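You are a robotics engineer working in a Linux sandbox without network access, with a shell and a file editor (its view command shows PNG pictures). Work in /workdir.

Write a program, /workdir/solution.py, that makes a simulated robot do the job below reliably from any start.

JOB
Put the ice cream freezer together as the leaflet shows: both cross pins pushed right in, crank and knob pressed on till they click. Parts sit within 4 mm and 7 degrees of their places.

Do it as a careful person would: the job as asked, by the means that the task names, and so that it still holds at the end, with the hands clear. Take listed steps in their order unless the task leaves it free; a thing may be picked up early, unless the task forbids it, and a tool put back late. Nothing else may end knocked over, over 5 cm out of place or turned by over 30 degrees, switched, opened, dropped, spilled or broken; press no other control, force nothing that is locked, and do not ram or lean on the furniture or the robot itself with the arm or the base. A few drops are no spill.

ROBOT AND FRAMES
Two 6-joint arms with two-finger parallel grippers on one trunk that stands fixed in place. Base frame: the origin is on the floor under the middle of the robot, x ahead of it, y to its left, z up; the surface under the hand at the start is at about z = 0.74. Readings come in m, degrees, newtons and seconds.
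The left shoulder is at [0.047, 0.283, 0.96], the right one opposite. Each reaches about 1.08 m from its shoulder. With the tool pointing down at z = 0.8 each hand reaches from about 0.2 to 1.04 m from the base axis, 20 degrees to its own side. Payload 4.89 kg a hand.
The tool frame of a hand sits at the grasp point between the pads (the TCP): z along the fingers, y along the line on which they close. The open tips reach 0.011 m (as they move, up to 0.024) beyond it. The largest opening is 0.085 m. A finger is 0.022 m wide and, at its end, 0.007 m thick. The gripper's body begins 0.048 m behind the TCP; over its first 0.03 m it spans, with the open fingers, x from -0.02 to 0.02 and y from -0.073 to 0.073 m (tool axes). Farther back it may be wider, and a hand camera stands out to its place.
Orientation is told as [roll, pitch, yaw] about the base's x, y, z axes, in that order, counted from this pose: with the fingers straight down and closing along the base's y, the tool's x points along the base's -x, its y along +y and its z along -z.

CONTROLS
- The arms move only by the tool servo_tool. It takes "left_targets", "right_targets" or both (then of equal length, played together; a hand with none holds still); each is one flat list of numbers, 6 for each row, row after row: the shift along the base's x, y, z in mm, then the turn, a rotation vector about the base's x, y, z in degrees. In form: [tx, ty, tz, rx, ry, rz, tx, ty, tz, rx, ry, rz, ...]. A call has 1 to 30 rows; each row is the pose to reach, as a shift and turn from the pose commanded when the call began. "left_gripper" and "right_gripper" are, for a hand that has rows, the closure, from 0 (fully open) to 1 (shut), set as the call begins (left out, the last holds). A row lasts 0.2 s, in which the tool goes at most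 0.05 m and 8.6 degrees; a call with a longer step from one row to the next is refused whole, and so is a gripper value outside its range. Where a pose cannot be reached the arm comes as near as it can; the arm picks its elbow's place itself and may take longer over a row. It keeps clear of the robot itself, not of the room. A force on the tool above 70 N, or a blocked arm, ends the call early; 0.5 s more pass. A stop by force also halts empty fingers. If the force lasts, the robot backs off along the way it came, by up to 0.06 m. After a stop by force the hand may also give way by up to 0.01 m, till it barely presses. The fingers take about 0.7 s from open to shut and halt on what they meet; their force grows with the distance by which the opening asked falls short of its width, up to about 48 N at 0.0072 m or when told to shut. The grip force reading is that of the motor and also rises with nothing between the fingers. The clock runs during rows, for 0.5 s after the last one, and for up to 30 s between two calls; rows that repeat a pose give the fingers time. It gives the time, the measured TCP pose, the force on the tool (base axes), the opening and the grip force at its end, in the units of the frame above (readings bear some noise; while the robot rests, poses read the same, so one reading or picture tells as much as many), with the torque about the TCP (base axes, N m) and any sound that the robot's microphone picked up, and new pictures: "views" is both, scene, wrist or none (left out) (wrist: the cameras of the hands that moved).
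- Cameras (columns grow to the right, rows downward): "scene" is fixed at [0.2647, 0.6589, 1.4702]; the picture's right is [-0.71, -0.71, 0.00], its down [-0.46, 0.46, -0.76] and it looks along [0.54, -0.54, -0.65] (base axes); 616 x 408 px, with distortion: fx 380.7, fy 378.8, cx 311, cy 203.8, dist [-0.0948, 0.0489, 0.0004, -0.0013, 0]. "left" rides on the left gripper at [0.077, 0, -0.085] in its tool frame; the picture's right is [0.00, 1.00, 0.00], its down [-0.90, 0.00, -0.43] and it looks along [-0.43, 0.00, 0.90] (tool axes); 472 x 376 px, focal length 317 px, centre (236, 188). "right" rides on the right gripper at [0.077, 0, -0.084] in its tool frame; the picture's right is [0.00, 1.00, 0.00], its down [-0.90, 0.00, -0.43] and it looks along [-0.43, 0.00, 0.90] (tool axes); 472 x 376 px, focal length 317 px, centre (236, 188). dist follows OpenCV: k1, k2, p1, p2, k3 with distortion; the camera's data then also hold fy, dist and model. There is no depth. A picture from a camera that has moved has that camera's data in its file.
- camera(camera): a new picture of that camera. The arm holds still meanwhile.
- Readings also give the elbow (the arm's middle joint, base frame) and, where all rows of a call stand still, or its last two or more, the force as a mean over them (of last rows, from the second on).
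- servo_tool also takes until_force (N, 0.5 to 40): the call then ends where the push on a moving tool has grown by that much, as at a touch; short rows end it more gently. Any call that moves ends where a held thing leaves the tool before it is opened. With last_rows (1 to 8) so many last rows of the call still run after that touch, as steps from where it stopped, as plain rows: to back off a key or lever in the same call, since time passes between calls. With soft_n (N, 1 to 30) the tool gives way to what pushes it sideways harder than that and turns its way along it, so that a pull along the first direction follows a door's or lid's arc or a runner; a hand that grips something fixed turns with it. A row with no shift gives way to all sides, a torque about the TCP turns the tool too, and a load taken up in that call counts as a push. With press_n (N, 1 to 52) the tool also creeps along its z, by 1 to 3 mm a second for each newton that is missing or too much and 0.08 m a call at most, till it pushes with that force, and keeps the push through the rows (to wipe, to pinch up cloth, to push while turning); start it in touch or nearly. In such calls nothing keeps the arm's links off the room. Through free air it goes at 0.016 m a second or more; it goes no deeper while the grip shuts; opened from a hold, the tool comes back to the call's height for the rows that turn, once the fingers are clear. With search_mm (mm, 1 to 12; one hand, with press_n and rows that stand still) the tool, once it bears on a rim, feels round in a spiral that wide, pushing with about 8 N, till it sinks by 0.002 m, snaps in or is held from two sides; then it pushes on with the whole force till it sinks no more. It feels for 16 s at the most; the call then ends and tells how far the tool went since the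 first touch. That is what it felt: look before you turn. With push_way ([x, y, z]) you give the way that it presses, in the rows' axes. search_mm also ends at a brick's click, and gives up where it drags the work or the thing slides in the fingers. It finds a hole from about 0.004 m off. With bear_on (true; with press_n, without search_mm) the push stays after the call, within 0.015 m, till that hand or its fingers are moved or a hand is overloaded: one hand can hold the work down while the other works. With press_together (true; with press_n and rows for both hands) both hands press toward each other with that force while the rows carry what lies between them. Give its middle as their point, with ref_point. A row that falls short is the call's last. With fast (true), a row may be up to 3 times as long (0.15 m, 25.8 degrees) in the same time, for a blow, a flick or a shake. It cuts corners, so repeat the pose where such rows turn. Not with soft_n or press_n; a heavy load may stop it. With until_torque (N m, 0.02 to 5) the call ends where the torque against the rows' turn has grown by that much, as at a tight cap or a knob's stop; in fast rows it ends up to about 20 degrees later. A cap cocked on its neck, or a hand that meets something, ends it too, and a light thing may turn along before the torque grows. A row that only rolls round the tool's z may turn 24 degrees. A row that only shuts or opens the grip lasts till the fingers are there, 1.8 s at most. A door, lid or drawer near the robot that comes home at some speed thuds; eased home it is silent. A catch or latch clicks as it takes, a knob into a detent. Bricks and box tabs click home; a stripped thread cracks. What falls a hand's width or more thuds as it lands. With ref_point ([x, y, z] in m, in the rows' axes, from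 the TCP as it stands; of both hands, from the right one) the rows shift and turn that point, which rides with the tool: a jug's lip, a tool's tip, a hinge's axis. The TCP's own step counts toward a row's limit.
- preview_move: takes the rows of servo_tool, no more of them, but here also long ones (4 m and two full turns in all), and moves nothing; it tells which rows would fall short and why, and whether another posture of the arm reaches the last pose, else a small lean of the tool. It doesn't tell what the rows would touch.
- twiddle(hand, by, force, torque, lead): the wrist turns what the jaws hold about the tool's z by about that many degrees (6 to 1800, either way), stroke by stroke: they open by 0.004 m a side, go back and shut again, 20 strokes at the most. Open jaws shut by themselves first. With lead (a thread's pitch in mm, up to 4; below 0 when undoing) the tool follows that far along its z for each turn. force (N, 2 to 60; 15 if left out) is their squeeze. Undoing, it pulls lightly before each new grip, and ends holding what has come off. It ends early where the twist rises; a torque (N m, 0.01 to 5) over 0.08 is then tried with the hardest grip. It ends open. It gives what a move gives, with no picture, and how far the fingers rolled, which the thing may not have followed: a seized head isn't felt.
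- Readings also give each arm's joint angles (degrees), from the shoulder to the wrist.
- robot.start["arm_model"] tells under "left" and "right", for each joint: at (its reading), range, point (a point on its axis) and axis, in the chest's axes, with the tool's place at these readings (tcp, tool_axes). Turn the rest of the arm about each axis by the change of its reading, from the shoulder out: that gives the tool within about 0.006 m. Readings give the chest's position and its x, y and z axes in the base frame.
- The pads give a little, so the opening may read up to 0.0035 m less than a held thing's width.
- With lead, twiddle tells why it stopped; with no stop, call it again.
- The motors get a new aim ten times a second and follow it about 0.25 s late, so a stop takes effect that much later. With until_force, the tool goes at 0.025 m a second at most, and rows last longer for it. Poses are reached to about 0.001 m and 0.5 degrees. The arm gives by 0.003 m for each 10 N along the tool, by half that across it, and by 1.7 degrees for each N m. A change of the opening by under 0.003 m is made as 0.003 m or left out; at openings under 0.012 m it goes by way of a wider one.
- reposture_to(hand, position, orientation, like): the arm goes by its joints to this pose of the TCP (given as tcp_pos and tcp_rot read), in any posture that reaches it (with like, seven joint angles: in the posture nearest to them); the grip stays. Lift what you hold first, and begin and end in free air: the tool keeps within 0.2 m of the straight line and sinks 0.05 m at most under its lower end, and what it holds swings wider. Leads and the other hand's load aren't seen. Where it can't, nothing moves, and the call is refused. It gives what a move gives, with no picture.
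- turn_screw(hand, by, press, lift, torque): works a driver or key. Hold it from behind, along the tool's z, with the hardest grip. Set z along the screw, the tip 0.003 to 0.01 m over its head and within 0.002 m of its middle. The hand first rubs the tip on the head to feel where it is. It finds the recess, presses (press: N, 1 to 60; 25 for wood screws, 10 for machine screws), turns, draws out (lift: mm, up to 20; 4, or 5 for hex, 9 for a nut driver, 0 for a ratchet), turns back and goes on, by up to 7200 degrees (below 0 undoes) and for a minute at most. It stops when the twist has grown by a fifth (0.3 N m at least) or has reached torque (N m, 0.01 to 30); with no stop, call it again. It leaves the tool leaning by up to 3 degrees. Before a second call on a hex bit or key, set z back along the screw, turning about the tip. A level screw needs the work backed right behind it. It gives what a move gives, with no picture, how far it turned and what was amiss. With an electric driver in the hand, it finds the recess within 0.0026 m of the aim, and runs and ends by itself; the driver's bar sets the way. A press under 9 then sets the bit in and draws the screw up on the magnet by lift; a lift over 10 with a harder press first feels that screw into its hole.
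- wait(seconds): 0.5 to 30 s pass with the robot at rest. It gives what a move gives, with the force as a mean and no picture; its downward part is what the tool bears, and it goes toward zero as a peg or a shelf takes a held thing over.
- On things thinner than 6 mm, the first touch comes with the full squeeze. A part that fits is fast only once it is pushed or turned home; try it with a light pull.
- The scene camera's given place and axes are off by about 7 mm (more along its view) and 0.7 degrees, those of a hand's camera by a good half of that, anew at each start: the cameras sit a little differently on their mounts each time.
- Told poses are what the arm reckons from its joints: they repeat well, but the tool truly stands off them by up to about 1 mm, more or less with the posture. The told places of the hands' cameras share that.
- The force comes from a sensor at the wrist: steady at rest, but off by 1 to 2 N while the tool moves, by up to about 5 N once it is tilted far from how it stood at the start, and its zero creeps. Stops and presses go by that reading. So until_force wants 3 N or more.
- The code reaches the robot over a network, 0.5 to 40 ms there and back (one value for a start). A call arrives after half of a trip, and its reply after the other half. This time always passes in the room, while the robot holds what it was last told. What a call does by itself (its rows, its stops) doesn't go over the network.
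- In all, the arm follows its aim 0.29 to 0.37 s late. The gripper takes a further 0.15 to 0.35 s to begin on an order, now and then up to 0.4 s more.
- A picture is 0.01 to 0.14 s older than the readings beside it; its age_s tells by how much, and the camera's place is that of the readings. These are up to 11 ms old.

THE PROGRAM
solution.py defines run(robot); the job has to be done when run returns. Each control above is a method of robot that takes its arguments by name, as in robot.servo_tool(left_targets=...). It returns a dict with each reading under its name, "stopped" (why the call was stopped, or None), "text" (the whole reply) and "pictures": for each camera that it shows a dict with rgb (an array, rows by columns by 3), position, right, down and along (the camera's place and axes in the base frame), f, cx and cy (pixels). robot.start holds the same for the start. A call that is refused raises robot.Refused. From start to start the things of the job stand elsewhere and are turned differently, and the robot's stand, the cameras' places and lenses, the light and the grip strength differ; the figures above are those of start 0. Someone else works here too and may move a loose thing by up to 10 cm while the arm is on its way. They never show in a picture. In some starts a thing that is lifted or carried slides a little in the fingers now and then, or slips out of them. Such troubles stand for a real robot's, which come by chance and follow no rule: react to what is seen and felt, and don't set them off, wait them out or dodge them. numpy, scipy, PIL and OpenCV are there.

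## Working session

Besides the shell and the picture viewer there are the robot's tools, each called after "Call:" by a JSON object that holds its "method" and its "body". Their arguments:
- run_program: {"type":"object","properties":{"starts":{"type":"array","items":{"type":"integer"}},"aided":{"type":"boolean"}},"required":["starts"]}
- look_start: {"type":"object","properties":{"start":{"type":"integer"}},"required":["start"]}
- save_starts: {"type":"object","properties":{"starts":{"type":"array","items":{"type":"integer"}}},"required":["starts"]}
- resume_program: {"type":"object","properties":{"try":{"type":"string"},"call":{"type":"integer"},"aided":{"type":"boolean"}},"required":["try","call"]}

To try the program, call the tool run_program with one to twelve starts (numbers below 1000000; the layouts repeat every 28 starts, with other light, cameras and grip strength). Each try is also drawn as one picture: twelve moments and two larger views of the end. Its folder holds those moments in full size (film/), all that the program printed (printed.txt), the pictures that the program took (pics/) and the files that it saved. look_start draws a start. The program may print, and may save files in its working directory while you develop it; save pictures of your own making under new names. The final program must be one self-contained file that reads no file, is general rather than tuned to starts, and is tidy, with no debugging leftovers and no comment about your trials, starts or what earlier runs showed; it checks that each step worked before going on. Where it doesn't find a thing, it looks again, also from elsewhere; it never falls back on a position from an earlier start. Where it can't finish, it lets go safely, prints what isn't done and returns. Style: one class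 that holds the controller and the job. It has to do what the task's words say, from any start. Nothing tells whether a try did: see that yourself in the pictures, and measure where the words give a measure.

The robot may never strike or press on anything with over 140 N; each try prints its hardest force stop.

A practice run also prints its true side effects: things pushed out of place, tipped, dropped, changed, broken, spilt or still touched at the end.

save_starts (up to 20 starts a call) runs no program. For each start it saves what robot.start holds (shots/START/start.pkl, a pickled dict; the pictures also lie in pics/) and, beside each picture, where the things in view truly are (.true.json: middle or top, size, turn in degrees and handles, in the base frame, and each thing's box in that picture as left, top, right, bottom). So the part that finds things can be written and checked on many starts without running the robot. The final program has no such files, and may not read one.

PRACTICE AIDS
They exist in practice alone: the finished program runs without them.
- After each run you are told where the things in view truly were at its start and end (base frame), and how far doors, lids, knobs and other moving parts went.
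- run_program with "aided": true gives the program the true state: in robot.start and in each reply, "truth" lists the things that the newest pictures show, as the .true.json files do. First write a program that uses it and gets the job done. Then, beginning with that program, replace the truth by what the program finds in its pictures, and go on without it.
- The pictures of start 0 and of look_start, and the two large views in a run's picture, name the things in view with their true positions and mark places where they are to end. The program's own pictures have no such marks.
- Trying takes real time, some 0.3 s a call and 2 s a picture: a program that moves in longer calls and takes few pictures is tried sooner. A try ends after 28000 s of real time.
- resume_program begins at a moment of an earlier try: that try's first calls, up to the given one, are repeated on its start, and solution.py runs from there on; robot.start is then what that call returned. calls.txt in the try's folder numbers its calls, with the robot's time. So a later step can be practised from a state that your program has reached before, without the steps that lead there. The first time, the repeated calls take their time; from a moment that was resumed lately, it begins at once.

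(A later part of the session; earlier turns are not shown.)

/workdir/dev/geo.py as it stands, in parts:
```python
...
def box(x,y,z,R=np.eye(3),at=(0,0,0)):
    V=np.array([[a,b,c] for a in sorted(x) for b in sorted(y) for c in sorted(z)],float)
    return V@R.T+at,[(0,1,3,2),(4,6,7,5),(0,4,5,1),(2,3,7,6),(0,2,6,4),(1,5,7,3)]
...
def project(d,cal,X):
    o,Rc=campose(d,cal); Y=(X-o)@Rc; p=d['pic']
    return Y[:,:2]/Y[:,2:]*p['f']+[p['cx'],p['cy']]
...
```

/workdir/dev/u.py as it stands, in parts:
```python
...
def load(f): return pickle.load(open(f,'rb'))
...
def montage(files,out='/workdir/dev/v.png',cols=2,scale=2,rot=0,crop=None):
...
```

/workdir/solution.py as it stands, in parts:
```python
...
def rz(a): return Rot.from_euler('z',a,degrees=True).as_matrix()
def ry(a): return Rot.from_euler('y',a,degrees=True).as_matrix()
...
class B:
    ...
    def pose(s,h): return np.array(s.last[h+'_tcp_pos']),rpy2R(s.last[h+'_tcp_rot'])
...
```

```bash
cd /workdir/dev; python3 -c "
from u import *
ims=[]
for s,ks in ((0,(0,2,3,7)),(7,(1,5,8,9)),(10,(0,4,6,7)),(4,(1,2,5,9))):
    V=load(f'../runs/014_start{s}/views.pkl'); ims+=[np.asarray(V[k]['pic']['rgb']) for k in ks]
montage(ims,cols=4,scale=1,rot=180)
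print([ (v['width'],{k:x for k,x in v['pic'].items() if k!='rgb'}) for v in V[:1]])
"
```

```text
[(0.0853, {'position': array([0.5162, 0.4508, 1.1571]), 'right': array([ 0.0035,  1.    , -0.0014]), 'down': array([ 0.8605, -0.0022,  0.5094]), 'along': array([ 0.5094, -0.0031, -0.8605]), 'f': 316.8, 'cx': 236.0, 'cy': 188.0, 'age_s': 0.051})]
```

View /workdir/dev/v.png

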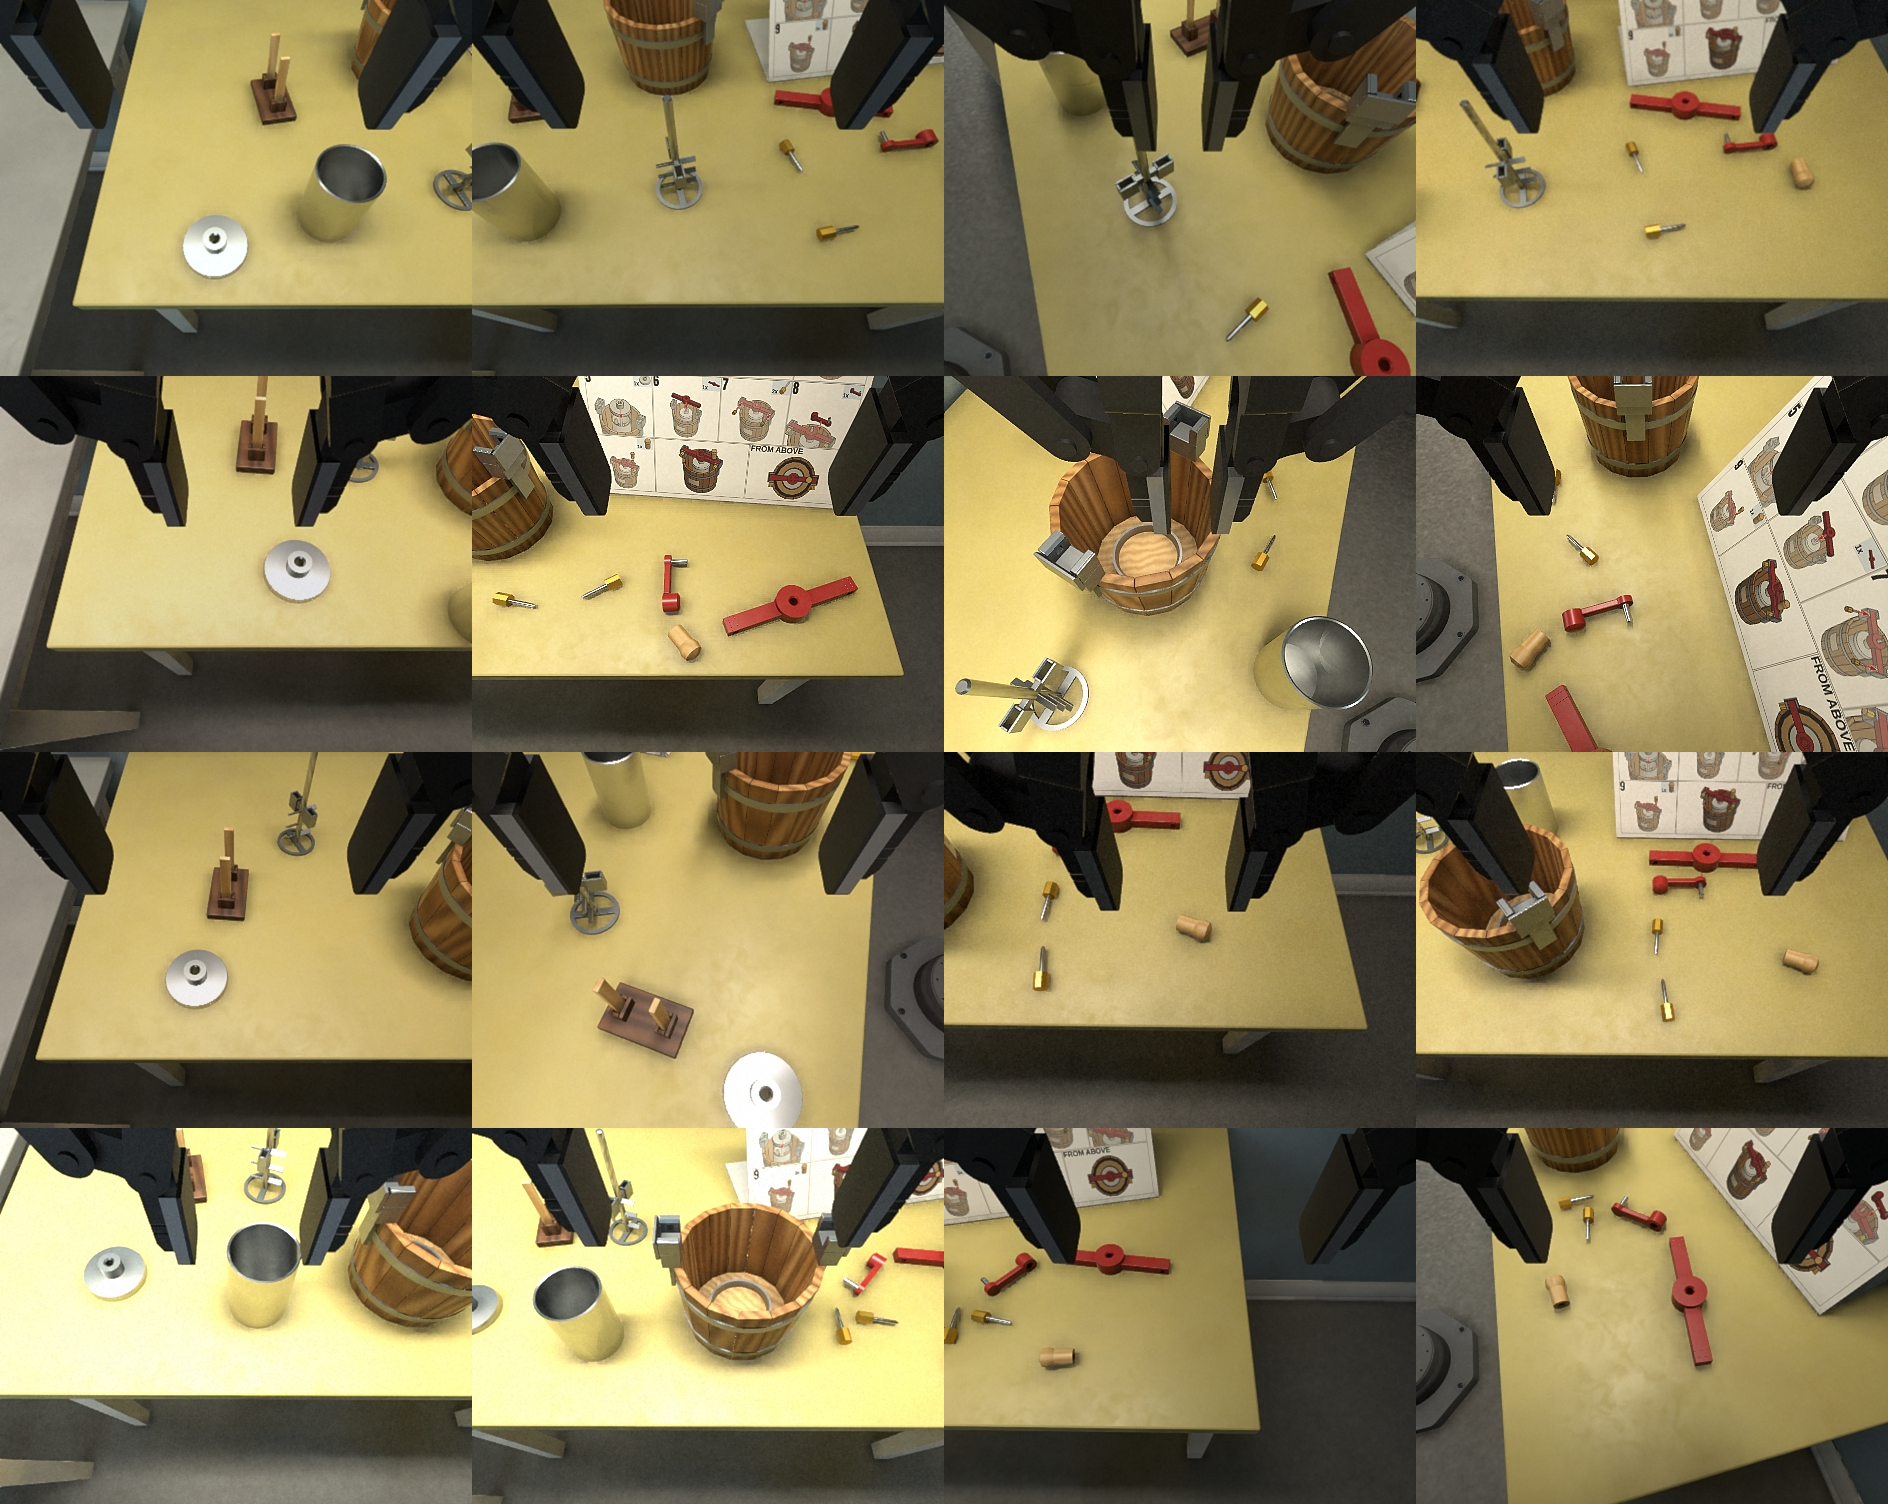

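```bash
cd /workdir/dev; cat > hand.py <<'E'
from geo import *
def link(a,b,half,t):
    a=np.array(a,float);b=np.array(b,float);d=b-a;L=np.linalg.norm(d);d/=L
    R=np.array([[1,0,0],[0,d[1],d[0]],[0,-d[0],d[1]]]); return ((-half,half),(-t,t),(-t,L+t),R,(0,*a))
def boxes(w):
    h=w/2; y=37-(42.7-h); t=11+np.sqrt(57.5**2-y*y)-44
    I=np.eye(3);O=(0,0,0)
    ang=np.radians(46)*(1-w/85.4); e=np.array([30.6,-83.5])+np.array([[np.cos(ang),-np.sin(ang)],[np.sin(ang),np.cos(ang)]])@[31.5,-6.1]
    f=[((-11,11),(h,h+7.5),(t-37.5,t),I,O),link((h+7.5,t-44.5),(h+25.5,t-51),13.5,6),link((h+8,t-30),(h+12,t-44),8,5),
       link((13.2,-77.5),(h+7.5,t-44.5),19.5,6),link(e,(h+25.5,t-51),7,6),link((30.6,-83.5),e,12,6)]
    B=f+[(x,y,z,rz(180)@R,rz(180)@np.array(a,float)) for x,y,z,R,a in f]
    B+=[((-30,30),(-42.5,42.5),(-100,-66),I,O),((-38,38),(-38,38),(-160,-90),I,O),((-14,14),(-14,14),(-28,2),ry(-25.5),(77,0,-85)),((30,95),(-10,10),(-125,-105),I,O),((-55,-35),(-15,15),(-125,-85),I,O)]
    return B
if __name__=='__main__':
    ims=[]
    def ov(d,pose,w,crop=None,sc=2,own=False):
        im=cv2.resize(np.uint8(255*(np.asarray(d['pic']['rgb'])/255.)**0.6),None,fx=sc,fy=sc,interpolation=cv2.INTER_CUBIC)
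        for b in boxes(w*1000)[:12 if own else None]:
            V,F=box(*b); uv=project(d,np.zeros(6),V/1000@pose[1].T+pose[0])
            if ((V/1000@pose[1].T+pose[0]-d['pic']['position'])@d['pic']['along']).min()<0.005: continue
            cv2.polylines(im,[np.int32((uv[list(q)]*sc-.5)*16) for q in F],True,(0,255,255),1,cv2.LINE_AA,4)
        return im[::-1,::-1]
    V=load('../runs/014_start7/views.pkl')
    for k in (5,6,3): ims.append(ov(V[k],V[k]['pose'],V[k]['width'],own=True))
    for n in ('hand_front0','hand_front1','hand_side'): 
        d=load(f'../runs/008_start1/{n}.pkl'); ims.append(cv2.resize(np.uint8(255*(np.asarray(d['pic']['rgb'])/255.)**0.6),None,fx=2,fy=2)[::-1,::-1])
    montage(ims,cols=3,scale=0.7)
E
python3 hand.py; grep -n "hand_" -B6 -A2 ../runs/008_start1/solution.py | tail -30
```

```text
114-    b.move(h,b.cmd[h][0]+[0,0,0.1])
115-    # photograph the left hand with the right camera
116-    b.go(h,[0.6,0.1,1.08],tool(0,0))
117-    for g in (0,0.5,0.85,1):
118-        b.move(h,b.cmd[h][0],grip=g,hold=5); rep(f'g{g}'); b.shot(h,f'own{g}')
119-    p,R=b.campose(np.array([0.58,-0.17,1.14]),[0.58,0.1,1.14],[-1,0,0]); 
120:    b.go('right',p,R); b.shot('right','hand_side')
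121:    b.go(h,[0.6,0.1,1.08],tool(-90,0),hold=3); b.shot('right','hand_front1'); print(b.pose(h))
122-    for g in (0.6,0):
123:        b.move(h,b.cmd[h][0],grip=g,hold=5); b.shot('right',f'hand_front{g}')
124:    b.go(h,[0.6,0.1,1.08],tool(90,0),hold=3); b.shot('right','hand_back')
```

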